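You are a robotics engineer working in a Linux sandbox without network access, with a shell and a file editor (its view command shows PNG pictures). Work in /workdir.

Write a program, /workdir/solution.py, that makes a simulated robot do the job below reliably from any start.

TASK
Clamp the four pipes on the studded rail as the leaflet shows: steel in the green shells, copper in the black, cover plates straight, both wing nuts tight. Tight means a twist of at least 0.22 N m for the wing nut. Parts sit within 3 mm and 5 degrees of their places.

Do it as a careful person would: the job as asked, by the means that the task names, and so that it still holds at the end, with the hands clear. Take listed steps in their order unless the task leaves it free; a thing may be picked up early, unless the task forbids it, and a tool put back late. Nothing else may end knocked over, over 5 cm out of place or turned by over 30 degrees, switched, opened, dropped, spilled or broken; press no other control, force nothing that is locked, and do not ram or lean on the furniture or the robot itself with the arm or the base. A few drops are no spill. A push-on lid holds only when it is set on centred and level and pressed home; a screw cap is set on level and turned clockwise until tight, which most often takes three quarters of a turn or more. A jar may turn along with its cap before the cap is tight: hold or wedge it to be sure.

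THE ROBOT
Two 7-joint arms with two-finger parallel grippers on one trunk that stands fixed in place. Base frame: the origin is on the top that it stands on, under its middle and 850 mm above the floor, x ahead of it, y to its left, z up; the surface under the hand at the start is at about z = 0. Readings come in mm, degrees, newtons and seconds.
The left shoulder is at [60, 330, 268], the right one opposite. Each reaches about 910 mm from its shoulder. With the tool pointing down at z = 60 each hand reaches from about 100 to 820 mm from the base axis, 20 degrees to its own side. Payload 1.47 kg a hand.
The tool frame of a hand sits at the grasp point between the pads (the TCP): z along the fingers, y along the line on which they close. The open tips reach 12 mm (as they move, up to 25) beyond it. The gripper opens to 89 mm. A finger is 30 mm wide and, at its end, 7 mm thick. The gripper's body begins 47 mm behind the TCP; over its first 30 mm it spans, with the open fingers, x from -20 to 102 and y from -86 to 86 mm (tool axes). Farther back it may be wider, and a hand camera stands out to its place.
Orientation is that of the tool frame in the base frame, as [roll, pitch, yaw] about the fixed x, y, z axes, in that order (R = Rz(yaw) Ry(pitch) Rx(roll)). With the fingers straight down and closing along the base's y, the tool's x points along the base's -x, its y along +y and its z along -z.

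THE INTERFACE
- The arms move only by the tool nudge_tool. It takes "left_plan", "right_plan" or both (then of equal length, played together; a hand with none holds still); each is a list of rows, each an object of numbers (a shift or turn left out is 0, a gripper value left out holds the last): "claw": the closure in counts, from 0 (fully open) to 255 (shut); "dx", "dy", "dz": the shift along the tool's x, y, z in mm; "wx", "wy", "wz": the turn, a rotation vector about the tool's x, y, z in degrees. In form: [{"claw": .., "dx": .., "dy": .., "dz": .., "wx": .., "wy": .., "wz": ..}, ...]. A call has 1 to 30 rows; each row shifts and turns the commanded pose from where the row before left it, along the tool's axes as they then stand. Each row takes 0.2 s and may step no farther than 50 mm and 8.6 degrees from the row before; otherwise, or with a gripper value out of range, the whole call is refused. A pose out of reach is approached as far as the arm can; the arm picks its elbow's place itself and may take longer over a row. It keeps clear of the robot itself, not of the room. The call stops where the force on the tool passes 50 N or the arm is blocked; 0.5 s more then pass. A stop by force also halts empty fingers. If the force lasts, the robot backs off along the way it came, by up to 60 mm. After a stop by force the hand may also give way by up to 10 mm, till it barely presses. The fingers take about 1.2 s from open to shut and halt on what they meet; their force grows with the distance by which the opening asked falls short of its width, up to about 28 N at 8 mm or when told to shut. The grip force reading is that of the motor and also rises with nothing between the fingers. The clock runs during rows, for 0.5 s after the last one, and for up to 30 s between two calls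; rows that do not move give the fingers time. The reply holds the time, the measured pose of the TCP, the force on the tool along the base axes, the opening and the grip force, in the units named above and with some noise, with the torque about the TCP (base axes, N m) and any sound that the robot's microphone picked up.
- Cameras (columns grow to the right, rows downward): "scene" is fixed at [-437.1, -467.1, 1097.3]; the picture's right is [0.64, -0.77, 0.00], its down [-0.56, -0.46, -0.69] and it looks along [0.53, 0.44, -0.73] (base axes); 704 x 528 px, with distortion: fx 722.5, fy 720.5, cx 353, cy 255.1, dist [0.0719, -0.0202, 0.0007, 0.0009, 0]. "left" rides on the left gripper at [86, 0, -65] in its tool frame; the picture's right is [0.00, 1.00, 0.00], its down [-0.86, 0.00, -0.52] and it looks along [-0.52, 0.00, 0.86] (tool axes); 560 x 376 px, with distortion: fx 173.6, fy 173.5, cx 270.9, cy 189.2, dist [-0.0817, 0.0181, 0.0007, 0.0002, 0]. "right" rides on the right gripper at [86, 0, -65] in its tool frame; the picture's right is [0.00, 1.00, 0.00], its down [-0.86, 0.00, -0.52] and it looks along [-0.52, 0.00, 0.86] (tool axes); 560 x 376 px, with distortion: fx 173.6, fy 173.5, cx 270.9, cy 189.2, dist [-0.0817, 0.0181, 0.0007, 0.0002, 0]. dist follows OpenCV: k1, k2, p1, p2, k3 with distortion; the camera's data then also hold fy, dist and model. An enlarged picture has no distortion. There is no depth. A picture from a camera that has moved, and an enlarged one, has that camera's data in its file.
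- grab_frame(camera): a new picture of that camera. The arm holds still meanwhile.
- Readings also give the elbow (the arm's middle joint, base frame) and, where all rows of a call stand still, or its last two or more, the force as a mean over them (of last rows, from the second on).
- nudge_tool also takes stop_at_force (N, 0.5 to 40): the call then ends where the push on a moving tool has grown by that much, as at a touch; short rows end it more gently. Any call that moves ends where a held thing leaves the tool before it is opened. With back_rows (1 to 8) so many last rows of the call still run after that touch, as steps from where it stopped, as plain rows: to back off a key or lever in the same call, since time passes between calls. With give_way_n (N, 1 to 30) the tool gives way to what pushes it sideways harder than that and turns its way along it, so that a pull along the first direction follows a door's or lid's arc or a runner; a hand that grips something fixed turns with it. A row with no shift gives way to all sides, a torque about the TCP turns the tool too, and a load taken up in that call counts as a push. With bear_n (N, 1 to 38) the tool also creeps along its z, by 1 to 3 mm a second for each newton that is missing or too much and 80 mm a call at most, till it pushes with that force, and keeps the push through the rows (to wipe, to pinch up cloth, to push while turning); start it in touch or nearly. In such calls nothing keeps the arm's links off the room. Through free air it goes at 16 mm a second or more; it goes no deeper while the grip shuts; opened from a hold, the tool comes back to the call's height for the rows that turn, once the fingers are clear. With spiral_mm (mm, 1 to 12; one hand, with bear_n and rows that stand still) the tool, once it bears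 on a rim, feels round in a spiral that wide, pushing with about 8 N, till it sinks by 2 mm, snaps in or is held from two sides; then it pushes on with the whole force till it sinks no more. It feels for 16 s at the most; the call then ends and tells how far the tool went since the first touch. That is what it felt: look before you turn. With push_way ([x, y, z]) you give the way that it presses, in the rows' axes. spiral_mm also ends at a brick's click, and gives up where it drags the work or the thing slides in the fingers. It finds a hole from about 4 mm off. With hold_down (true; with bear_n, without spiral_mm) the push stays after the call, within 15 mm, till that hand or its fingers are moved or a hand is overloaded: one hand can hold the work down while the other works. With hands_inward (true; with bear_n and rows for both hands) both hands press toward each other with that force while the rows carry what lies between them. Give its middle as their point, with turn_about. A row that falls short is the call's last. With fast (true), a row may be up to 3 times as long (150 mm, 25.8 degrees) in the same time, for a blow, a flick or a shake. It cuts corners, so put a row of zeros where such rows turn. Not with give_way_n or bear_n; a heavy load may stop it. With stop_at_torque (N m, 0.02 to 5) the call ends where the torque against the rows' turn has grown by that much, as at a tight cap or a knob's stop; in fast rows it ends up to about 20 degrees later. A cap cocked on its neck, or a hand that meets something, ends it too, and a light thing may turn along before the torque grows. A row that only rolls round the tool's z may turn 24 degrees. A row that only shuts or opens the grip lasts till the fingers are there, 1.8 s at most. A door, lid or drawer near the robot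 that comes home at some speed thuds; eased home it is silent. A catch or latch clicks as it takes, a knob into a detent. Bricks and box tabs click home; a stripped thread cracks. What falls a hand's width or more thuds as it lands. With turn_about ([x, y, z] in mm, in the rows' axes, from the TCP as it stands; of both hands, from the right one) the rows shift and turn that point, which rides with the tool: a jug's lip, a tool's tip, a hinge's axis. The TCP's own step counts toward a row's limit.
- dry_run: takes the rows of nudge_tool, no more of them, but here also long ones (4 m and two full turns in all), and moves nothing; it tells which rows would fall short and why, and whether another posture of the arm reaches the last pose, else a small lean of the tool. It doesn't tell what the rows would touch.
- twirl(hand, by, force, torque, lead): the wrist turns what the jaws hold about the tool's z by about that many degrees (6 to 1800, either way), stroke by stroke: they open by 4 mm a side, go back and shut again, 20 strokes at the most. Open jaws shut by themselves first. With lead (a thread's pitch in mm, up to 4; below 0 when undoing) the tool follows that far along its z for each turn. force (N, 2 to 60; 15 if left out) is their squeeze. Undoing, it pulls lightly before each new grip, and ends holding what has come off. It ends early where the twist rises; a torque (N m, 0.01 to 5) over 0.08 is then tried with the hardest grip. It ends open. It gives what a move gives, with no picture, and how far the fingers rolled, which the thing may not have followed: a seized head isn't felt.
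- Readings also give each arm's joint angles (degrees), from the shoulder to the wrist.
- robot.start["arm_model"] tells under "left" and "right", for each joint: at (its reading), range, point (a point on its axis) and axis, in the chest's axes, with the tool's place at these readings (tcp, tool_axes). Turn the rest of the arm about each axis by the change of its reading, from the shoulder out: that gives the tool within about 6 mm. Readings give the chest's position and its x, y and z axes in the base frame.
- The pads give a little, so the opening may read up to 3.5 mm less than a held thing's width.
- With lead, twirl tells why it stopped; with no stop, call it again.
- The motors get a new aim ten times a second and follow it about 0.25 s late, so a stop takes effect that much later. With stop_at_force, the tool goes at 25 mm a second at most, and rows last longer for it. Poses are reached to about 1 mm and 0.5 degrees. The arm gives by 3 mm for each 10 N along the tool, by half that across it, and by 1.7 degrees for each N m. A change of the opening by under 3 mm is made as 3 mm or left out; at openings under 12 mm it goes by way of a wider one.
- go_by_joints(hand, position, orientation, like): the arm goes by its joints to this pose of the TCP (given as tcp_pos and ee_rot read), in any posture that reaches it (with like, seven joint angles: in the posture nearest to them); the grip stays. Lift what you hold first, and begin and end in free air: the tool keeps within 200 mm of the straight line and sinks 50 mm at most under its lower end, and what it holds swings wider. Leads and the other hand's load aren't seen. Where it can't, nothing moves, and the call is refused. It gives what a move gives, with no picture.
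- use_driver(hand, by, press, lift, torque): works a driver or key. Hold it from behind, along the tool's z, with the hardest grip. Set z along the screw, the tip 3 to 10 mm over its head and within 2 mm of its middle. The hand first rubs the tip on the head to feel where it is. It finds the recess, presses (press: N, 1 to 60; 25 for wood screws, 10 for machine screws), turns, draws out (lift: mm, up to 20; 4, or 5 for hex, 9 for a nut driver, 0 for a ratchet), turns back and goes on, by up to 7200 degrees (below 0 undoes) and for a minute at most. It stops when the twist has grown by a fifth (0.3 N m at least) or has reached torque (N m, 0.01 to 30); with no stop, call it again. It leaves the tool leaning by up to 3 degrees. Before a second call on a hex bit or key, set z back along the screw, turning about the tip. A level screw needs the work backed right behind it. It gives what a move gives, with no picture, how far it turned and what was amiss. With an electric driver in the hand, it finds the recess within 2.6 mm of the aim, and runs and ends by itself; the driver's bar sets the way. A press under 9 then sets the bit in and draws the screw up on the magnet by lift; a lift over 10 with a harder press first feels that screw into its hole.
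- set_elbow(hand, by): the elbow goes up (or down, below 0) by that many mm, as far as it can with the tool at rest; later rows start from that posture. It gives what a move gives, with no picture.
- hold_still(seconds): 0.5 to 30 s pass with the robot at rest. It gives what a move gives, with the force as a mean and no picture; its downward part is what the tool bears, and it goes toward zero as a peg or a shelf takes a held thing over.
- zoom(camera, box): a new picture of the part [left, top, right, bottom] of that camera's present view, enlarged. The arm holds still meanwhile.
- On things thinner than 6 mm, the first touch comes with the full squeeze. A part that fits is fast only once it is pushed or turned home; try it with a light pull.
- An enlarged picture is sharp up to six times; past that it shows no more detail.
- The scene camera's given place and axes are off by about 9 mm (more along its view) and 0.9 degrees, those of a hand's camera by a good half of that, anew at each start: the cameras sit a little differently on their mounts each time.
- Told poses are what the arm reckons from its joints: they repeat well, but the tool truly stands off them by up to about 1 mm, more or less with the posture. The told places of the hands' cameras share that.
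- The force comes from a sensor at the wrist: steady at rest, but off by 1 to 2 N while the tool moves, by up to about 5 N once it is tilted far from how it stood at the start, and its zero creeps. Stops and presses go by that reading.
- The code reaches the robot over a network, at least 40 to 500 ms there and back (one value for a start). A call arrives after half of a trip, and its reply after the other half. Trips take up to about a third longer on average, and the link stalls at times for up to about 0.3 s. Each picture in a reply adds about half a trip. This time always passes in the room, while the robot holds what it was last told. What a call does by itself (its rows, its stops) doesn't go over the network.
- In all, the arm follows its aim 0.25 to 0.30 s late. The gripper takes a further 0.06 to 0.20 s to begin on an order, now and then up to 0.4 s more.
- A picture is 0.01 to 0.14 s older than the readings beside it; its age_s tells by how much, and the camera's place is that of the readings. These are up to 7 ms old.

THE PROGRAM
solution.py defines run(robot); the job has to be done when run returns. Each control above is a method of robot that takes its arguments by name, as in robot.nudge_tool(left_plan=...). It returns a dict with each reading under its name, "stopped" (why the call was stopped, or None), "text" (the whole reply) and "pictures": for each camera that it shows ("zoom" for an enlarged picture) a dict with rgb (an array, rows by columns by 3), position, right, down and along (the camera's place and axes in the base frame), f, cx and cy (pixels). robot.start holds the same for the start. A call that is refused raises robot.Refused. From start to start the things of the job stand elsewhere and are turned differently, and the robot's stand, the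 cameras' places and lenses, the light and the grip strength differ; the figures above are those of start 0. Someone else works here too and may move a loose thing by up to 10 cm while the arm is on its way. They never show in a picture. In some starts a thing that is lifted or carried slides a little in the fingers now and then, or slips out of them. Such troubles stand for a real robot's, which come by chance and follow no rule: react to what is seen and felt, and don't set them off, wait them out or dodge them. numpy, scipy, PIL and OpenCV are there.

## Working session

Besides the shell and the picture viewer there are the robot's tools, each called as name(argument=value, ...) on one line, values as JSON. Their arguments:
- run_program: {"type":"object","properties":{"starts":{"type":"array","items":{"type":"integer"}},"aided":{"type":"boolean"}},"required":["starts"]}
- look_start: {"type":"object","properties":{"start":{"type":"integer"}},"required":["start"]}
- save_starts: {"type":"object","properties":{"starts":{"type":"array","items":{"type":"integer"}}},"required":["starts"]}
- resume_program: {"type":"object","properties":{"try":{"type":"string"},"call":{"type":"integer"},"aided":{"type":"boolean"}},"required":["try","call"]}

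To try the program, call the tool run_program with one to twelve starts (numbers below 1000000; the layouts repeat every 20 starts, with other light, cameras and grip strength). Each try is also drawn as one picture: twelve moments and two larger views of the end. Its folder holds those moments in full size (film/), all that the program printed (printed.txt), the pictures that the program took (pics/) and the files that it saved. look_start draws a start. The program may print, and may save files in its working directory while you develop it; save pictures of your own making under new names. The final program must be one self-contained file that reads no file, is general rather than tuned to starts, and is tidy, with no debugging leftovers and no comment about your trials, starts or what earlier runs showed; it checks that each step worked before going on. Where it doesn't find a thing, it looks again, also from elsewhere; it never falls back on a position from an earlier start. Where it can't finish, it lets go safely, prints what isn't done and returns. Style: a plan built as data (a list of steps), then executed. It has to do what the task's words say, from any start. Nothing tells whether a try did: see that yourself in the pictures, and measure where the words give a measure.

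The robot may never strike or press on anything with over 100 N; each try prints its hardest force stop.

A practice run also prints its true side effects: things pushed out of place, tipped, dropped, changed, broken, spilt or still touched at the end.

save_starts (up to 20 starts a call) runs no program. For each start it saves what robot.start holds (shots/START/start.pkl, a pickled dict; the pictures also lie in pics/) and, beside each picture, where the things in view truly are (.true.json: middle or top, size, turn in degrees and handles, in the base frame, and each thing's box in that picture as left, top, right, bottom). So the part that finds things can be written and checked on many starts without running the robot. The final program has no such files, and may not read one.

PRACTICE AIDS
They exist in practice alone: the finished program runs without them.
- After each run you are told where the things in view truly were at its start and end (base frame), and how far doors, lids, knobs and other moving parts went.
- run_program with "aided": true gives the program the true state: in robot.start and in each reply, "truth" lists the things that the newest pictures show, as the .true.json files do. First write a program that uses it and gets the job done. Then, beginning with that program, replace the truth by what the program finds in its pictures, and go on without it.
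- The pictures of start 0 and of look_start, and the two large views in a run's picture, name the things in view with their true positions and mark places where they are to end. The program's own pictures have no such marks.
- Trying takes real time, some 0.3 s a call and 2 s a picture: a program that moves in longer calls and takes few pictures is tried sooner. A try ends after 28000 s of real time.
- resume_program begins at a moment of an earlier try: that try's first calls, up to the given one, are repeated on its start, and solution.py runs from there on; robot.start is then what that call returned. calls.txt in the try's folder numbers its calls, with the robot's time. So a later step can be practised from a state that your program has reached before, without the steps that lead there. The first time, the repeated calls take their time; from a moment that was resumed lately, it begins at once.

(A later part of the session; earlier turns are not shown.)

```bash
cd /workdir && wc -l src/*.py dev/*.py && cat src/a_head.py src/b_arm.py src/c_shapes.py
```

```text
    85 src/a_head.py
   122 src/b_arm.py
   250 src/c_shapes.py
   282 src/d_hand.py
   162 src/e1_view.py
   152 src/e2_fit.py
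   158 src/e3_find.py
   103 src/e4_setup.py
   139 src/f_choose.py
   181 src/g_handle.py
    83 src/h_job.py
    24 dev/arm1.py
    23 dev/blind.py
    28 dev/cal1.py
    32 dev/cal2.py
    26 dev/cal3.py
    24 dev/cal4.py
     6 dev/cal5.py
    16 dev/cal6.py
    15 dev/cal7.py
    11 dev/cal8.py
     7 dev/dry.py
     2 dev/embed.py
    21 dev/f1.py
    40 dev/fake.py
    32 dev/geo1.py
    22 dev/geo2.py
    17 dev/geo3.py
    19 dev/geo4.py
    74 dev/hook.py
    16 dev/kin.py
    13 dev/lay.py
    70 dev/lib2.py
    40 dev/load.py
    11 dev/mont.py
    20 dev/moves.py
     2 dev/off.py
    25 dev/p1.py
    52 dev/p2.py
    43 dev/p3.py
    25 dev/p4.py
    24 dev/plan1.py
    48 dev/plib.py
    30 dev/q1.py
    41 dev/r1.py
    14 dev/r2.py
    22 dev/r3.py
    16 dev/r4.py
    15 dev/sal.py
     3 dev/show.py
     2 dev/state.py
    10 dev/stopnut.py
    21 dev/t1.py
     3 dev/tmp.py
    16 dev/truth.py
    79 dev/vis.py
  2817 total
"""Clamps four pipes on the studded rail, in the order of the leaflet.

The hand cameras find every part by fitting its shape to the picture. Each grip and
each path is checked against a model of the bench before the arm moves, and each
placed part is measured before the next one is fetched. The job itself is PLAN, at
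the end of the file. Lengths are in mm, angles in degrees, poses 4 x 4 matrices.
"""
import contextlib
import heapq
import itertools
from dataclasses import dataclass, field

import cv2
import numpy as np
from scipy.spatial.transform import Rotation


class Trouble(Exception):
    """A step did not go as it should."""


class Refusal(Trouble):
    """The robot declined a call, and nothing moved."""


# ---------------------------------------------------------------- poses

def shift(x=0.0, y=0.0, z=0.0):
    pose = np.eye(4)
    pose[:3, 3] = x, y, z
    return pose


def twist(six):
    """The pose given by a shift and a rotation vector."""
    pose = shift(*six[:3])
    pose[:3, :3] = cv2.Rodrigues(np.radians(np.array(six[3:], float)))[0]
    return pose


def turn(x=0.0, y=0.0, z=0.0):
    return twist([0, 0, 0, x, y, z])


def untwist(pose):
    return np.r_[pose[:3, 3], Rotation.from_matrix(pose[:3, :3]).as_rotvec(degrees=True)]


def inverse(pose):
    back = np.eye(4)
    back[:3, :3] = pose[:3, :3].T
    back[:3, 3] = -pose[:3, 3] @ pose[:3, :3]
    return back


def apply(pose, points):
    """Points carried by a pose, or by each of a stack of poses."""
    moved = np.asarray(points, float) @ np.swapaxes(pose[..., :3, :3], -1, -2)
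    return moved + (pose[..., None, :3, 3] if pose.ndim > 2 else pose[:3, 3])


def apart(a, b):
    """The distance and the angle between two poses."""
    six = untwist(inverse(a) @ b)
    return np.linalg.norm(six[:3]), np.linalg.norm(six[3:])


def angle(a, b):
    return np.degrees(np.arccos(np.clip(np.dot(unit(a), unit(b)), -1, 1)))


def unit(vectors):
    vectors = np.asarray(vectors, float)
    return vectors / (np.linalg.norm(vectors, axis=-1, keepdims=True) + 1e-12)


def aligning(a, b):
    """The smallest turn that takes direction a to direction b."""
    return turn(*unit(np.cross(a, b)) * angle(a, b))


UP = np.array([0.0, 0.0, 1.0])
DOWN = turn(y=180)      # the tool pointing down, its camera toward -x


# ---------------------------------------------------------------- room and robot as solids

def box(low, high, frame=np.eye(4)):
    """A solid as its middle's pose and its half sizes."""
    low, high = np.array(low, float), np.array(high, float)
    return frame @ shift(*(low + high) / 2), np.abs(high - low) / 2


def moved(frame, boxes):
    return [(frame @ pose, half) for pose, half in boxes]


def distance_to_boxes(points, boxes):
    """Each point's distance from the nearest box, below 0 inside one."""
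    flat = points.reshape(-1, 3).astype(np.float32)
    nearest = np.full(len(flat), 1e3, np.float32)
    for pose, half in boxes:
        back = inverse(pose).astype(np.float32)
        over = np.abs(back[:3, :3] @ flat.T + back[:3, 3:]) - half.astype(np.float32)[:, None]
        outside = np.sqrt((np.maximum(over, 0) ** 2).sum(0))
        nearest = np.minimum(nearest, outside + np.minimum(over.max(0), 0))
    return nearest.reshape(points.shape[:-1])


def distance_between_balls(a, a_radius, b, b_radius):
    """The least gap between two sets of balls, for each of a stack of postures."""
    square = (a ** 2).sum(-1)[..., :, None] + (b ** 2).sum(-1)[..., None, :] - 2 * a @ np.swapaxes(b, -1, -2)
    return (np.sqrt(np.maximum(square, 0)) - a_radius[:, None] - b_radius).min((-1, -2))


def finger_reach(gap):
    """How far the finger tips stand beyond the tool point at this opening."""
    return np.sqrt(55.0 ** 2 - (gap / 2 - 9) ** 2) - 30.0


def gripper_balls(gap):
    """The gripper as balls (x, y, z, radius) in the tool frame; all but the fingers have a margin."""
    y, z = gap / 2, finger_reach(gap)
    side = [(x, y + 3.3, z - back, 3.4) for x in np.linspace(-12.6, 12.6, 5) for back in (3.4, 10, 18, 27, 36)]
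    side += [(x, y + out, z, 0) for x in (-15.5, 15.5) for out in (0, 6.6)]
    side += [(0, y + 7.5, z - 14, 6.5), (0, y + 9, z - 25, 7), (0, y + 12, z - 35, 9),
             (9, y + 11, z - 46, 12), (-9, y + 11, z - 46, 12), (0, y + 19, z - 52, 13),
             (0, y + 26, z - 63, 18), (0, y / 2 + 37, z / 2 - 77, 19),
             (0, 14, -69, 23), (0, 30, -69, 23), (0, 22, -92, 32), (0, 12, -118, 40)]
    side += [(84, 6, -78, 14), (96, 6, -79, 15), (91, 6, -89, 14), (-44, 7, -89, 18), (-44, 7, -108, 18), (0, 42, -162, 14)]
    middle = [(0, 0, -69, 23), (0, 0, -150, 45), (70, 0, -95, 12), (55, 0, -106, 12), (40, 0, -117, 12)]
    return np.array(side + [(x, -y, z, r) for x, y, z, r in side] + middle)


# The right arm, stretched upward, as (link, x, y, z, radius) from its shoulder; the left is its mirror image.
ARM_BALLS = np.array([
    (0, 0, 0, -262, 62), (0, 0, 0, -200, 48), (0, 0, 0, -160, 48), (0, 0, 0, -120, 48), (1, 0, 0, -70, 50),
    (1, 0, 0, 0, 54), (1, 0, 40, 0, 50), (2, 0, 90, 0, 50), (2, 0, 95, 60, 48), (2, 0, 55, 120, 48),
    (2, 0, 0, 170, 48), (3, 0, 0, 240, 50), (3, 52, -20, 293, 50), (4, 52, -85, 293, 46), (4, 15, -85, 340, 44),
    (4, -25, -20, 385, 48), (4, -25, 0, 440, 44), (5, -25, 0, 490, 42), (5, -25, -35, 550, 42),
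    (5, -25, -72, 600, 40), (5, -25, -72, 635, 40), (6, -25, -10, 635, 42), (6, -101, 0, 605, 42),
    (6, -101, 0, 650, 42), (6, -101, 0, 700, 42)], float)
MAST_BALLS = np.array([(-10 - 0.33 * h, 0, 120 + h, 32 + 0.02 * h) for h in range(0, 560, 35)]
                      + [(-140, y, 790, 90) for y in (-50, 50)] + [(0, 0, 35, 58)], float)
ROBOT_FEET = [box((-110, -32, 92), (75, 32, 120)),
              *[box((-r, -r, 0), (r, r, top), shift(x, y) @ turn(z=yaw))
                for x, y, r, top in ((0, 0, 42, 90), (60, 330, 47, 12), (60, -330, 47, 12)) for yaw in (0, 30, 60)]]


class Chain:
    """An arm's kinematics, for many postures at once."""

    def __init__(self, model, chest, mirrored):
        self.limits = np.array(model['range']) - [(0, 0), (0, 0), (0, 0), (-30, 2), (0, 0), (0, 0), (-6, 6)]
        self.points, self.axes = apply(chest, model['point']), unit(model['axis']) @ chest[:3, :3].T
        tool = shift(*model['tcp'])
        tool[:3, :3] = Rotation.from_matrix(np.transpose(model['tool_axes'])).as_matrix()
        upright = self.links(-np.array([model['at']]))[0]
        self.points = np.array([apply(link, point) for link, point in zip(upright, self.points)])
        self.axes = np.array([link[:3, :3] @ axis for link, axis in zip(upright, self.axes)])
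        self.tool_at_zero = upright[7] @ chest @ tool
        self.ball_link, self.ball_radius = ARM_BALLS[:, 0].astype(int), ARM_BALLS[:, 4]
        self.ball_centre = self.points[0] + ARM_BALLS[:, 1:4] * (1, -1 if mirrored else 1, 1)

    def links(self, joints):
        poses = np.tile(np.eye(4), (len(joints), 8, 1, 1))
        for i, (axis, point) in enumerate(zip(self.axes, self.points)):
            cross, angles = np.cross(np.eye(3), axis), np.radians(joints[:, i])[:, None, None]
            step = poses[:, i + 1]
            step[:, :3, :3] += np.sin(angles) * cross + (1 - np.cos(angles)) * (cross @ cross)
            step[:, :3, 3] = point - step[:, :3, :3] @ point
            poses[:, i + 1] = poses[:, i] @ step
        return poses

    def tool(self, joints):
        return self.links(np.array([joints], float))[0, 7] @ self.tool_at_zero

    def balls(self, joints):
        """The arm's ball centres and the tool's poses."""
        links = self.links(joints)
        own = links[:, self.ball_link]
        return (own[..., :3, :3] @ self.ball_centre[..., None])[..., 0] + own[..., :3, 3], links[:, 7] @ self.tool_at_zero

    def solve(self, goal, seeds, rounds=30):
        """From each seed, the nearby posture that puts the tool at the goal, and whether there is one."""
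        joints = np.array(seeds, float)
        for _ in range(rounds):
            links = self.links(joints)
            tool = links[:, 7] @ self.tool_at_zero
            spin = Rotation.from_matrix(goal[:3, :3] @ np.swapaxes(tool[:, :3, :3], 1, 2)).as_rotvec()
            error = np.c_[(goal[:3, 3] - tool[:, :3, 3]) / 300, spin]
            size = np.linalg.norm(error, axis=1)
            if size.max() < 1e-4:
                break
            axes = (links[:, :7, :3, :3] @ self.axes[..., None])[..., 0]
            points = (links[:, :7, :3, :3] @ self.points[..., None])[..., 0] + links[:, :7, :3, 3]
            slopes = np.concatenate([np.cross(axes, tool[:, None, :3, 3] - points) / 300, axes], 2)
            damped = np.swapaxes(slopes, 1, 2) @ slopes + (1e-5 + 0.05 * size ** 2)[:, None, None] * np.eye(6)
            joints += np.degrees(slopes @ np.linalg.solve(damped, error[..., None]))[..., 0]
        middle = self.limits.mean(1)
        return (joints - middle + 180) % 360 - 180 + middle, size < 1e-3

    def slack(self, joints):
        """How far the joint nearest to its end is from it."""
        return np.minimum(joints - self.limits[:, 0], self.limits[:, 1] - joints).min(-1)



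# ---------------------------------------------------------------- shapes

def arc(x, y, radius, first=0, last=360, count=25):
    angles = np.radians(np.linspace(first, last, count))[:count - (last - first == 360)]
    return list(np.c_[x + radius * np.cos(angles), y + radius * np.sin(angles)])


def rectangle(x0, y0, x1, y1):
    return [(x0, y0), (x1, y0), (x1, y1), (x0, y1)]


class Prism:
    """An outline drawn out along its frame's z, from low to high."""
    CELL = 0.25

    def __init__(self, outline, low, high, frame=np.eye(4)):
        outline = np.array(outline, float)
        if cv2.contourArea(outline.astype(np.float32), True) < 0:
            outline = outline[::-1]
        self.outline, self.low, self.high, self.frame = outline, low, high, frame
        self.rings = [apply(frame, np.c_[outline, np.full(len(outline), z)]) for z in (low, high)]
        self.origin = outline.min(0) - 1
        self.mask = np.zeros(((np.ptp(outline, axis=0) + 2) / self.CELL).astype(int)[::-1], np.uint8)
        cv2.fillPoly(self.mask, [np.round((outline - self.origin) / self.CELL).astype(np.int32)], 1)

    def holds(self, points):
        local = apply(inverse(self.frame), points.reshape(-1, 3))
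        cell = np.clip((local[:, :2] - self.origin) / self.CELL + 0.5, 0, np.array(self.mask.shape[::-1]) - 1).astype(int)
        within = (self.mask[cell[:, 1], cell[:, 0]] > 0) & (local[:, 2] > self.low) & (local[:, 2] < self.high)
        return within.reshape(points.shape[:-1])

    def edges(self):
        """Each edge as its ends, the normals of the two faces that meet there, and whether it is sharp."""
        (lower, upper), axis = self.rings, self.frame[:3, 2]
        sides = unit(np.cross(np.roll(lower, -1, 0) - lower, axis))
        for i, side in enumerate(sides):
            following = (i + 1) % len(sides)
            yield lower[i], lower[following], side, -axis, True
            yield upper[i], upper[following], side, axis, True
            yield lower[i], upper[i], side, sides[i - 1], angle(side, sides[i - 1]) > 50


class Shape:
    """Prisms put together, and further edges on them."""

    def __init__(self, prisms, edges=(), spacing=1.5):
        self.prisms, self.spacing = prisms, spacing
        samples = []
        for a, b, first, second, sharp in [edge for prism in prisms for edge in prism.edges()] + list(edges):
            count = max(1, round(np.linalg.norm(b - a) / spacing))
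            samples += [np.r_[a + (b - a) * (i + 0.5) / count, unit(b - a), first, second, sharp] for i in range(count)]
        samples = np.array(samples, float)
        samples = samples[~self.holds(samples[:, :3] + 0.5 * unit(samples[:, 6:9] + samples[:, 9:12]))]
        self.points, self.ways, self.first, self.second = np.split(samples[:, :12], 4, 1)
        self.sharp = samples[:, 12] > 0
        self.corners = np.vstack([ring for prism in prisms for ring in prism.rings] or [self.points])
        self.half = np.abs(self.corners).max(0)

    def holds(self, points):
        return np.any([np.zeros(points.shape[:-1], bool)] + [prism.holds(points) for prism in self.prisms], 0)


def mark(outline, z, facing, closed=True):
    """The edges of an outline on a level face that looks up (1) or down (-1)."""
    line = np.array([(x, y, z) for x, y in outline + outline[:closed]], float)
    return [(a, b, facing * UP, facing * UP, True) for a, b in zip(line, line[1:])]


def bore(radius, half_depth, middle=0.0):
    """The two mouths of a hole along z."""
    return [edge for side in (1, -1) for edge in mark(arc(0, 0, radius, count=17), middle + side * half_depth, side)]


UPRIGHT = turn(x=90)    # the frame of an outline in x and z


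def shell_shape(length, height, groove_x, groove_radius):
    top = height / 2
    rim = np.degrees(np.arcsin(0.5 / groove_radius))
    grooves = [p for x in (groove_x, -groove_x) for p in arc(x, top + 0.5, groove_radius, -rim, rim - 180, 13)]
    outline = [(-length / 2, top), (-length / 2, -top), (length / 2, -top), (length / 2, top)] + grooves
    return Shape([Prism(outline, -15, 15, UPRIGHT)], bore(5.2, top))


def nut_shape():
    wing = np.array([(7.3, 1.3), (12, 2.6), (19.5, 10.3), (20.4, 12.8), (19.8, 17.5), (18.5, 20), (16, 20.9),
                     (12.2, 20), (11, 18.8), (7.3, 10.5)]) - (0, 10.45)
    return Shape([Prism(arc(0, 0, 8), -10.45, 0.05)] + [Prism(wing * (side, 1), -1.9, 1.9, UPRIGHT) for side in (1, -1)],
                 bore(4.1, 5.25, -5.2), spacing=1.0)


# ---------------------------------------------------------------- parts and the ways to hold them

@dataclass(eq=False)
class Grip:
    pose: np.ndarray        # the tool in the part's frame
    width: float
    cost: float
    final: bool             # whether the part may be mounted in this grip


def list_grips(shape, axis, width, headings, offsets, depths, final=True):
    """The grips that close along one of the shape's axes, without meeting anything wider."""
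    closing = np.eye(3)[axis]
    others = np.delete(np.arange(3), axis)
    grid = np.zeros((1, 3))
    for other in others:
        steps = np.arange(-shape.half[other] + 0.25, shape.half[other], 0.5 if shape.half[other] < 25 else 1.0)
        grid = (grid[:, None] + np.outer(steps, np.eye(3)[other])).reshape(-1, 3)
    faces = [grid[shape.holds(grid + side * closing * (width / 2 - 0.3))] for side in (1, -1)]
    wider = grid[shape.holds(grid + closing * (width / 2 + 1)) | shape.holds(grid - closing * (width / 2 + 1))]
    for heading, offset, depth in itertools.product(headings, offsets, depths):
        along = twist([0, 0, 0, *closing * heading])[:3, :3] @ -np.eye(3)[others[1]]
        across = np.cross(closing, along)
        under = [face[np.abs(face @ across - offset) < 15] for face in faces]
        if min(map(len, under)) == 0:
            continue
        tip = max((face @ along).min() for face in under) + depth
        held = min((face[face @ along < tip] for face in under), key=len)
        if ((np.abs(wider @ across - offset) < 17) & (wider @ along < tip + 1)).any() or tip - (grid @ along).min() > 55:
            continue
        bite = np.minimum(tip - held @ along, 16 - np.abs(held @ across - offset))
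        cost = 8 / min(bite.max(), 7.5) + 4 / (np.ptp(held @ across) + 4) + np.linalg.norm(held.mean(0)) / 20 + abs(offset) / 20
        for side in (1, -1):
            pose = shift(*offset * across + (tip - finger_reach(width)) * along)
            pose[:3, :3] = np.transpose([side * across, side * closing, along])
            yield Grip(pose, width, cost + 0.4 * (width > 50) + (width > 75), final)


@dataclass(eq=False)
class Kind:
    name: str
    colour: str
    shape: Shape
    grips: list
    rests: list             # the turns in which it can lie
    twins: list             # the turns that leave it as it was
    count: int = 2
    homes: tuple = ()       # where the board has places for it
    cap_tint: tuple = ()    # for a pipe, the weights of red, green and blue that bring out its caps
    solids: list = None
    grain: float = 2.0      # the mesh of the coarse search
    trials: int = 5         # how many of its best matches are fitted closely
    least: float = 0.3      # the least quality of a true fit

    def __post_init__(self):
        half = self.shape.half
        self.yaw_step = 180 / np.ceil(0.9 * half[0] / self.grain)
        self.solids = self.solids or [box(-half, half)]
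        radius = max(half.min(), 6.0)
        spans = np.maximum(half - radius, 0)
        places = [np.linspace(-span, span, int(np.ceil(1.5 * span / radius)) + 1) for span in spans]
        self.balls = np.array([(*centre, radius * 1.2) for centre in itertools.product(*places)])


ALL_ROUND, HALF_TURN = range(0, 360, 15), [np.eye(4), turn(z=180)]


def shell_kind(colour, *sizes):
    shape = shell_shape(*sizes)
    grips = [grip for axis in range(3) for grip in list_grips(
        shape, axis, 2 * shape.half[axis], ALL_ROUND, (0, 10, -10, 22, -22), (5.2, 6.6, 9, 12, 17))]
    return Kind(colour + ' shell', colour, shape, grips, [np.eye(4), turn(x=180), turn(x=90), turn(y=90)], HALF_TURN, 4)


def pipe_kind(metal, diameter, slots, cap_tint):
    radius = diameter / 2
    shape = Shape([Prism(arc(0, 0, radius), -110, 110, turn(y=90))], spacing=2.5)
    grips = list(list_grips(shape, 1, diameter, (0, 15, -15, 30, -30), (0, 15, -15, 30, -30), (8, 10)))
    half = np.array([110, radius * 0.95, radius * 0.35])
    return Kind(metal + ' pipe', metal, shape, grips, [np.eye(4)], HALF_TURN, homes=[(55, y, 20 + radius) for y in slots],
                cap_tint=cap_tint, solids=[box(-half, half, turn(x=roll)) for roll in range(0, 180, 45)], least=0.25)


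def plate_kind():
    shape = Shape([Prism(rectangle(-33, -15, 33, 15), -2.5, 2.5)], bore(4.5, 2.5))
    grips = [grip for axis in (0, 1) for grip in list_grips(shape, axis, 2 * shape.half[axis], (0, 180), (0, 10, -10), (3.7, 4.6))]
    return Kind('cover plate', 'steel', shape, grips, [np.eye(4)], HALF_TURN + [turn(x=180), turn(y=180)],
                homes=[(155, -265, 23), (155, -330, 23)], least=0.4)


def nut_kind():
    shape = nut_shape()
    by_tips = list(list_grips(shape, 0, 40.4, ALL_ROUND, (0, 7, -7, 10, -10), (6, 7.5, 8.7), final=False))
    grips = [*by_tips, *list_grips(shape, 1, 3.8, (0,), (0,), (9,)),
             *list_grips(shape, 2, 20.9, ALL_ROUND, (0, 6, -6), (6, 8, 12), final=False)]
    rests = [np.eye(4), turn(x=180), turn(x=120)] + [turn(y=roll) @ turn(x=90) for roll in (0, 17, -17)]
    return Kind('wing nut', 'brass', shape, grips, rests, HALF_TURN, grain=1.2, trials=8)


GREEN, BLACK = shell_kind('green', 82, 18, 24, 12.7), shell_kind('black', 68, 14.5, 20, 9.2)
STEEL, COPPER = pipe_kind('steel', 25, (245, 301), (1.5, 0.5, -2)), pipe_kind('copper', 18, (354, 404), (2, -4, 2))
PLATE, NUT = plate_kind(), nut_kind()


@dataclass(eq=False)
class Part:
    kind: Kind
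    pose: np.ndarray
    placed: bool = False
    shunned: list = field(default_factory=list)     # the grips that have failed on it

    def solids(self):
        return moved(self.pose, self.kind.solids)


# ---------------------------------------------------------------- the fixture, seen from the middle of the rail's foot

STUD_Y, STUD_TIP, BOARD_TOP, SEAT = 62.5, 196.0, 12.0, 116.0
TABLE = box((-1000, -2000, -100), (2000, 2000, 0))
BOARD = box((-105, -425, 0), (285, 417, BOARD_TOP))
BOARD_SHAPE = Shape([Prism(rectangle(-105, -425, 285, 417), 0, BOARD_TOP)], spacing=6)
BLOCKS = [box((130, y - 12, 0), (180, y + 12, 21)) for y in (-265, -330)]
SUPPORTS = [BOARD, *BLOCKS, box((-27, 232, 0), (137, 414, 20))]
SPOTS = [(x, y, BOARD_TOP) for x, y in ((190, -340), (-20, -330), (-30, -150), (-110, 20), (72, 0), (55, 325), (-130, 200), (70, -500))]


def rail_shape():
    """The rail's top, with its middle at the height of the seats."""
    studs = [Prism(arc(0, y, 4), 0, STUD_TIP - SEAT) for y in (-STUD_Y, STUD_Y)]
    plates = [Prism(rectangle(-42, y - 20, 42, y + 20), -3, 0) for y in (-STUD_Y, STUD_Y)]
    marks = mark(arc(0, 0, 9.5), -3, 1)
    for side in (1, -1):
        marks += mark([(-7, 40 * side), (-7, 27 * side), (7, 27 * side), (7, 40 * side)], -3, 1, closed=False)
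        marks += mark([(-40, 100 * side), (40, 100 * side)], -3, 1, closed=False)
    return Shape(studs + plates, marks)


def finger_shape(gap):
    """The outer edges of the fingers' ends as the hand's camera sees them, in the tool's frame."""
    x, y, z = np.eye(3)
    edges = [((16, 6.63, -5), (16, 6.63, -28), x, y), ((16, 2.5, -3.35), (16, 6, -3.35), x, z),
             ((10, 0.4, -1.15), (-10, 0.4, -1.15), -y, z), ((-16.15, 0.4, -5), (-16.15, 0.4, -23), -y, -x),
             ((5.1, 13.5, -11), (5.1, 13.5, -28), x, y), ((5.1, 9.5, -9.5), (5.1, 12.5, -9.5), x, z)]
    tip = np.array([0.75, gap / 2, finger_reach(gap)])
    return Shape([], [((tip + a) * side, (tip + b) * side, first * side, second * side, False)
                      for a, b, first, second in edges for side in ((1, 1, 1), (1, -1, 1))], spacing=0.6)


RAIL = rail_shape()
RAIL_SOLIDS = [box((-50, -100, 0), (50, 100, SEAT)), *[box((-4, y - 4, SEAT), (4, y + 4, STUD_TIP)) for y in (-STUD_Y, STUD_Y)],
               *[box((-30, y - 20, SEAT), (30, y + 20, 121)) for y in (-STUD_Y, STUD_Y)]]
FLAT_FIXTURE = [BOARD, *BLOCKS, *[box((x - 12, 222, 0), (x + 12, 424, 40)) for x in (-15, 125)]]
TALL_FIXTURE = [
    *[box((95, y - 7, 0), (285, y + 7, 66)) for y in (-198, 198)], box((95, -210, 62), (285, 210, 74)),
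    box((0, -212, -14), (302, 212, 1), shift(96, 0, 73) @ turn(y=-60)), box((170, -210, 62), (285, 210, 170)),
    box((305, -900, 0), (450, 900, 105)), box((-150, -900, 0), (450, -525, 70)), box((-150, -900, 0), (450, -640, 260)),
    box((-150, 490, 0), (450, 900, 80)), box((50, 540, 0), (450, 900, 260)), box((450, -1500, 0), (600, 1500, 1500))]
UNSEEN = [box((150, -900, 0), (900, 900, 210)), box((440, -900, 0), (900, 900, 335))]      # kept clear of until the board is found
```

```bash
cd /workdir && cat src/d_hand.py
```

```text
# ---------------------------------------------------------------- arms

GAPS, CLAWS = [0, 4, 7.9, 18.8, 30, 37, 54.1, 71.9, 88.8], [255, 245, 230, 200, 170, 150, 100, 50, 0]
WIDE_OPEN = GAPS[-1]
JOINT_WEIGHTS = np.array([1.0, 1.0, 0.8, 0.8, 0.6, 0.6, 0.35])
USUAL_POSTURE = np.array([0.0, -20.0, 0.0, 120.0, 0.0, 80.0, 0.0])
SCATTER = np.random.default_rng(0).normal(0, 1, (32, 7))
PARKED = np.array([56.0, -36.0, -50.0, 98.0, -27.0, 105.0, 0.0])
FIXED_BY_HABIT = np.array([0.2, 0.4, 0.4, 0.2, 0.5, 0.3, 0.0])


def between(a, b, count):
    """Poses on the straight way from a to b, without a itself."""
    six = untwist(inverse(a) @ b)
    return [a @ twist(six * (i + 1) / count) for i in range(count)]


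class Cell:
    """The robot and what it knows of the bench."""

    def __init__(self, robot):
        self.robot, self.reading = robot, robot.start
        self.random = np.random.default_rng(0)
        self.board, self.rail, self.parts = None, None, []
        self.last_seen = {}     # for a kind, where one of its parts went missing
        self.eyes = {}          # for a spot on the bench, from where it was last looked at
        self.hands = [Hand(self, side) for side in ('right', 'left')]

    def call(self, control, **arguments):
        try:
            reply = getattr(self.robot, control)(**arguments)
        except self.robot.Refused as refusal:
            raise Refusal(f'{control} was refused: {refusal}') from refusal
        if 'left_tcp_pos' in reply:
            self.reading = reply
        return reply

    def count(self, kind):
        return sum(part.kind is kind for part in self.parts)

    def lose(self, part):
        self.parts.remove(part)
        self.last_seen[part.kind] = np.r_[part.pose[:2, 3], BOARD_TOP]

    def screens(self, without=None):
        """What may hide a part: the tall things on the bench, and the parts that are not carried."""
        if self.board is None:
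            return ROBOT_FEET + UNSEEN
        absent = [without] + [hand.load for hand in self.hands]
        return (ROBOT_FEET + moved(self.board, TALL_FIXTURE) + moved(self.rail, RAIL_SOLIDS)
                + [solid for part in self.parts if part not in absent for solid in part.solids()])

    def solids(self, without=None):
        """All that stands on the bench."""
        return [TABLE] + ([] if self.board is None else moved(self.board, FLAT_FIXTURE)) + self.screens(without)

    def robot_solids(self):
        """The mast and the arms up to their wrists, roughly."""
        balls = [np.c_[hand.chain.balls(hand.joints[None])[0][0], hand.chain.ball_radius][:-5] for hand in self.hands]
        return [(shift(*ball[:3]), np.full(3, 0.85 * ball[3])) for ball in np.vstack([*balls, MAST_BALLS])]

    def ground(self, points):
        """The height of what lies under each point."""
        local = apply(inverse(self.board), points)[..., :2]
        return np.max([(pose[2, 3] + half[2]) * (np.abs(local - pose[:2, 3]) < half[:2] - 2).all(-1) for pose, half in SUPPORTS], 0)


class Hand:
    """An arm with its gripper."""

    def __init__(self, cell, side):
        self.cell, self.side = cell, side
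        start = cell.robot.start
        self.chain = Chain(start['arm_model'][side], shift(*start['chest position']), side == 'left')
        self.aim, self.camera = self.pose, CAMERA
        self.load, self.load_pose = None, None      # the part in the fingers, and its pose in the tool's frame
        self.load_origin, self.load_seen = None, None       # where it was taken, and how the camera last showed it held

    def read(self, name):
        return np.array(self.cell.reading[f'{self.side}_{name}'], float)

    @property
    def pose(self):
        pose = shift(*self.read('tcp_pos'))
        pose[:3, :3] = Rotation.from_euler('xyz', self.read('ee_rot'), degrees=True).as_matrix()
        return pose

    @property
    def joints(self):
        return self.read('joint angles')

    @property
    def gap(self):
        return float(self.read('finger_gap'))

    @property
    def other(self):
        return next(hand for hand in self.cell.hands if hand is not self)

    def body(self):
        """The gripper and its load as balls in the tool's frame."""
        balls = gripper_balls(self.gap)
        if self.load:
            carried = self.load.kind.balls
            balls = np.vstack([balls, np.c_[apply(self.load_pose, carried[:, :3]), carried[:, 3]]])
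        return balls

    def balls(self, joints, body):
        """The arm and a body on its tool, for each posture, as centres and radii."""
        arm, tools = self.chain.balls(joints)
        return np.concatenate([arm, apply(tools, body[:, :3])], 1), np.r_[self.chain.ball_radius, body[:, 3]]

    def room(self, joints, body, other_joints=PARKED, without=None):
        """For each posture, how far the arm is from the bench, the mast, the other arm and itself."""
        centres, radii = self.balls(joints, body)
        its_centres, its_radii = self.other.balls(other_joints[None], self.other.body())
        link = np.r_[self.chain.ball_link, np.full(len(body), 7)]
        moving, far, near = link > 1, link > 4, link < 3
        return np.min([(distance_to_boxes(centres[:, moving], self.cell.solids(without)) - radii[moving]).min(1),
                       distance_between_balls(centres, radii, its_centres[0], its_radii + 12),
                       distance_between_balls(centres[:, moving], radii[moving], MAST_BALLS[:, :3], MAST_BALLS[:, 3]),
                       distance_between_balls(centres[:, far], radii[far], centres[:, near], radii[near])], 0)

    def postures(self, poses, body, margin=0.0, like=PARKED, without=None):
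        """Costs and postures at the first pose from which the tool can go on through the others, best first."""
        seeds = np.vstack([like, self.joints, self.joints + 30 * SCATTER[:10], USUAL_POSTURE + 45 * SCATTER])
        first, able = self.chain.solve(poses[0], seeds)
        first = joints = first[able & (self.chain.slack(first) > 8)]
        worst = np.full(len(first), 40.0)
        for pose in poses:
            if not len(first):
                return []
            following, able = self.chain.solve(pose, joints)
            room = self.room(following, body, without=without) - margin
            slack = self.chain.slack(following) - 8
            able &= (np.abs(following - joints).max(1) < 60) & (slack > 0) & (room > 0)
            first, joints, worst = first[able], following[able], np.minimum(worst, np.minimum(room, 2 * slack))[able]
        cost = (np.linalg.norm((first - self.joints) * JOINT_WEIGHTS, axis=1) / 2 + 1200 / (worst + 5)
                + np.linalg.norm((first - USUAL_POSTURE) * FIXED_BY_HABIT, axis=1))
        found = []
        for i in np.argsort(cost):
            if all(np.abs(first[i] - joints).max() > 12 for _, joints in found):
                found.append((cost[i], first[i]))
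        return found

    def route(self, goal, margin):
        """Postures that lead to the goal along free, straight ways in the joints; None if none is found."""
        body, nodes, known = self.body(), [self.joints, goal], {}
        ends = np.minimum(self.room(np.array(nodes), body, self.other.joints) - 1, margin)
        end_points = self.chain.balls(np.array(nodes))[1][:, :3, 3]

        def free(joints):
            away = np.linalg.norm(self.chain.balls(joints)[1][:, None, :3, 3] - end_points, axis=2)
            return self.room(joints, body, self.other.joints) > np.minimum((ends + 0.15 * away).min(1), margin)

        def way_is_free(i, j):
            if (i, j) not in known:
                count = int(np.abs((nodes[i] - nodes[j]) * JOINT_WEIGHTS).max() / 1.5) + 3
                known[i, j] = known[j, i] = free(np.linspace(nodes[i], nodes[j], count)).all()
            return known[i, j]

        for spread in (None, 0, 15, 30, 45):
            if spread is not None:
                extra = self.way_points(nodes[0], goal, spread)
                nodes += list(extra[free(extra)]) if len(extra) else []
            lengths = np.linalg.norm((np.array(nodes)[:, None] - np.array(nodes)) * JOINT_WEIGHTS, axis=2) + 15
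            queue, reached = [(0.0, 0.0, [0])], set()
            while queue:
                _, length, path = heapq.heappop(queue)
                if path[-1] in reached or (len(path) > 1 and not way_is_free(*path[-2:])):
                    continue
                if path[-1] == 1:
                    return [nodes[i] for i in path]
                reached.add(path[-1])
                for i in set(range(len(nodes))) - reached:
                    total = length + lengths[path[-1], i]
                    heapq.heappush(queue, (total + lengths[i, 1] * (i != 1), total, path + [i]))
        return None

    def way_points(self, start, goal, spread):
        """Postures between two others, with the tool raised, scattered by so many degrees."""
        found = []
        for share, rise in itertools.product((0, 0.33, 0.67, 1), (70, 160, 280)):
            seed = start + share * (goal - start) + self.cell.random.normal(0, spread, 7)
            joints, able = self.chain.solve(shift(z=rise) @ self.chain.tool(seed), [seed])
            found += list(joints[able & (self.chain.slack(joints) > 8)])
        return np.array(found)

    def travel(self, poses, like=PARKED):
        """Goes through free air to the first pose, in a posture that suits the others too."""
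        self.other.park()
        self.go_to([joints for _, joints in self.postures(poses, gripper_balls(self.gap), like=like)[:4]])

    def park(self):
        if np.abs(self.joints - PARKED).max() > 10:
            self.go_to([PARKED])

    def go_to(self, postures):
        """Takes up the first of these postures to which there is a free way."""
        for margin, joints in itertools.product((18.0, 6.0), postures):
            if way := self.route(joints, margin):
                with contextlib.suppress(Refusal):
                    for start, end in zip(way, way[1:]):
                        self.swing(start, end)
                    return
        raise Trouble(f'the {self.side} arm finds no free way')

    def swing(self, start, end):
        """Goes straight in the joints, in stages that keep the tool near its own straight line."""
        points = self.chain.balls(np.linspace(start, end, 9))[1][:, :3, 3]
        bulge = np.linalg.norm(points - np.linspace(points[0], points[-1], 9), axis=1).max()
        if bulge > 120 or points[:, 2].min() < points[[0, -1], 2].min() - 30:
            self.swing(start, (start + end) / 2)
            self.swing((start + end) / 2, end)
            return
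        goal = self.chain.tool(end)
        self.arrive(self.move('go_by_joints', hand=self.side, position=goal[:3, 3].tolist(), like=end.tolist(),
                              orientation=Rotation.from_matrix(goal[:3, :3]).as_euler('xyz', degrees=True).tolist()), goal)

    def move(self, control, **arguments):
        """Makes a move, tells why it stopped, if it did, and minds that the load is still held."""
        gap = self.gap
        stopped = self.cell.call(control, **arguments)['stopped']
        self.aim = self.pose
        if part := self.load:
            part.pose = self.pose @ self.load_pose
            if 'left the tool' in str(stopped) or self.gap < max(gap - 6, gap / 2):
                self.load = None
                self.cell.lose(part)
                raise Trouble(f'the {part.kind.name} slipped out of the fingers')
        return stopped

    def arrive(self, stopped, goal):
        distance, degrees = apart(goal, self.pose)
        if stopped or distance > 4 or degrees > 3:
            raise Trouble(f'the {self.side} arm did not get there: {stopped or "it fell short"}')
        self.aim = goal

    def nudge(self, rows, **options):
        return self.move('nudge_tool', **{f'{self.side}_plan': rows}, **options)

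    def rows(self, goal, step):
        distance, degrees = apart(self.aim, goal)
        poses = [self.aim] + between(self.aim, goal, int(np.clip(max(distance / step, degrees / 7), 0, 29)) + 1)
        return [dict(zip(('dx', 'dy', 'dz', 'wx', 'wy', 'wz'), untwist(inverse(a) @ b).tolist())) for a, b in zip(poses, poses[1:])]

    def glide(self, goal, step=25.0):
        """Goes straight to a pose."""
        self.arrive(self.nudge(self.rows(goal, step)), goal)

    def approach(self, goal):
        """Goes straight to a pose that is near to things, ready to stop at a touch."""
        self.arrive(self.nudge(self.rows(goal, 5), stop_at_force=7), goal)

    def retreat(self, goal):
        """Goes straight toward a pose in free air, as far as the arm can."""
        self.nudge(self.rows(goal, 20))

    def feel(self, goal, force=4.0, step=4.0):
        """Goes slowly toward a pose, and tells whether a touch ended the way."""
        touched = bool(self.nudge(self.rows(goal, step), stop_at_force=force))
        if not touched:
            self.aim = goal
        return touched

    def press(self, force, rows, **options):
        """Bears straight down through these rows."""
        return self.nudge(rows, bear_n=force, push_way=(-UP @ self.aim[:3, :3]).tolist(), **options)

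    def claw(self, closure):
        aim = self.aim
        if not self.nudge([{'claw': closure}]):
            self.aim = aim

    def open(self, gap):
        self.load = None
        if abs(gap - self.gap) > 2:
            self.claw(round(float(np.interp(gap, GAPS, CLAWS))))

    def shut(self):
        self.claw(255)
```

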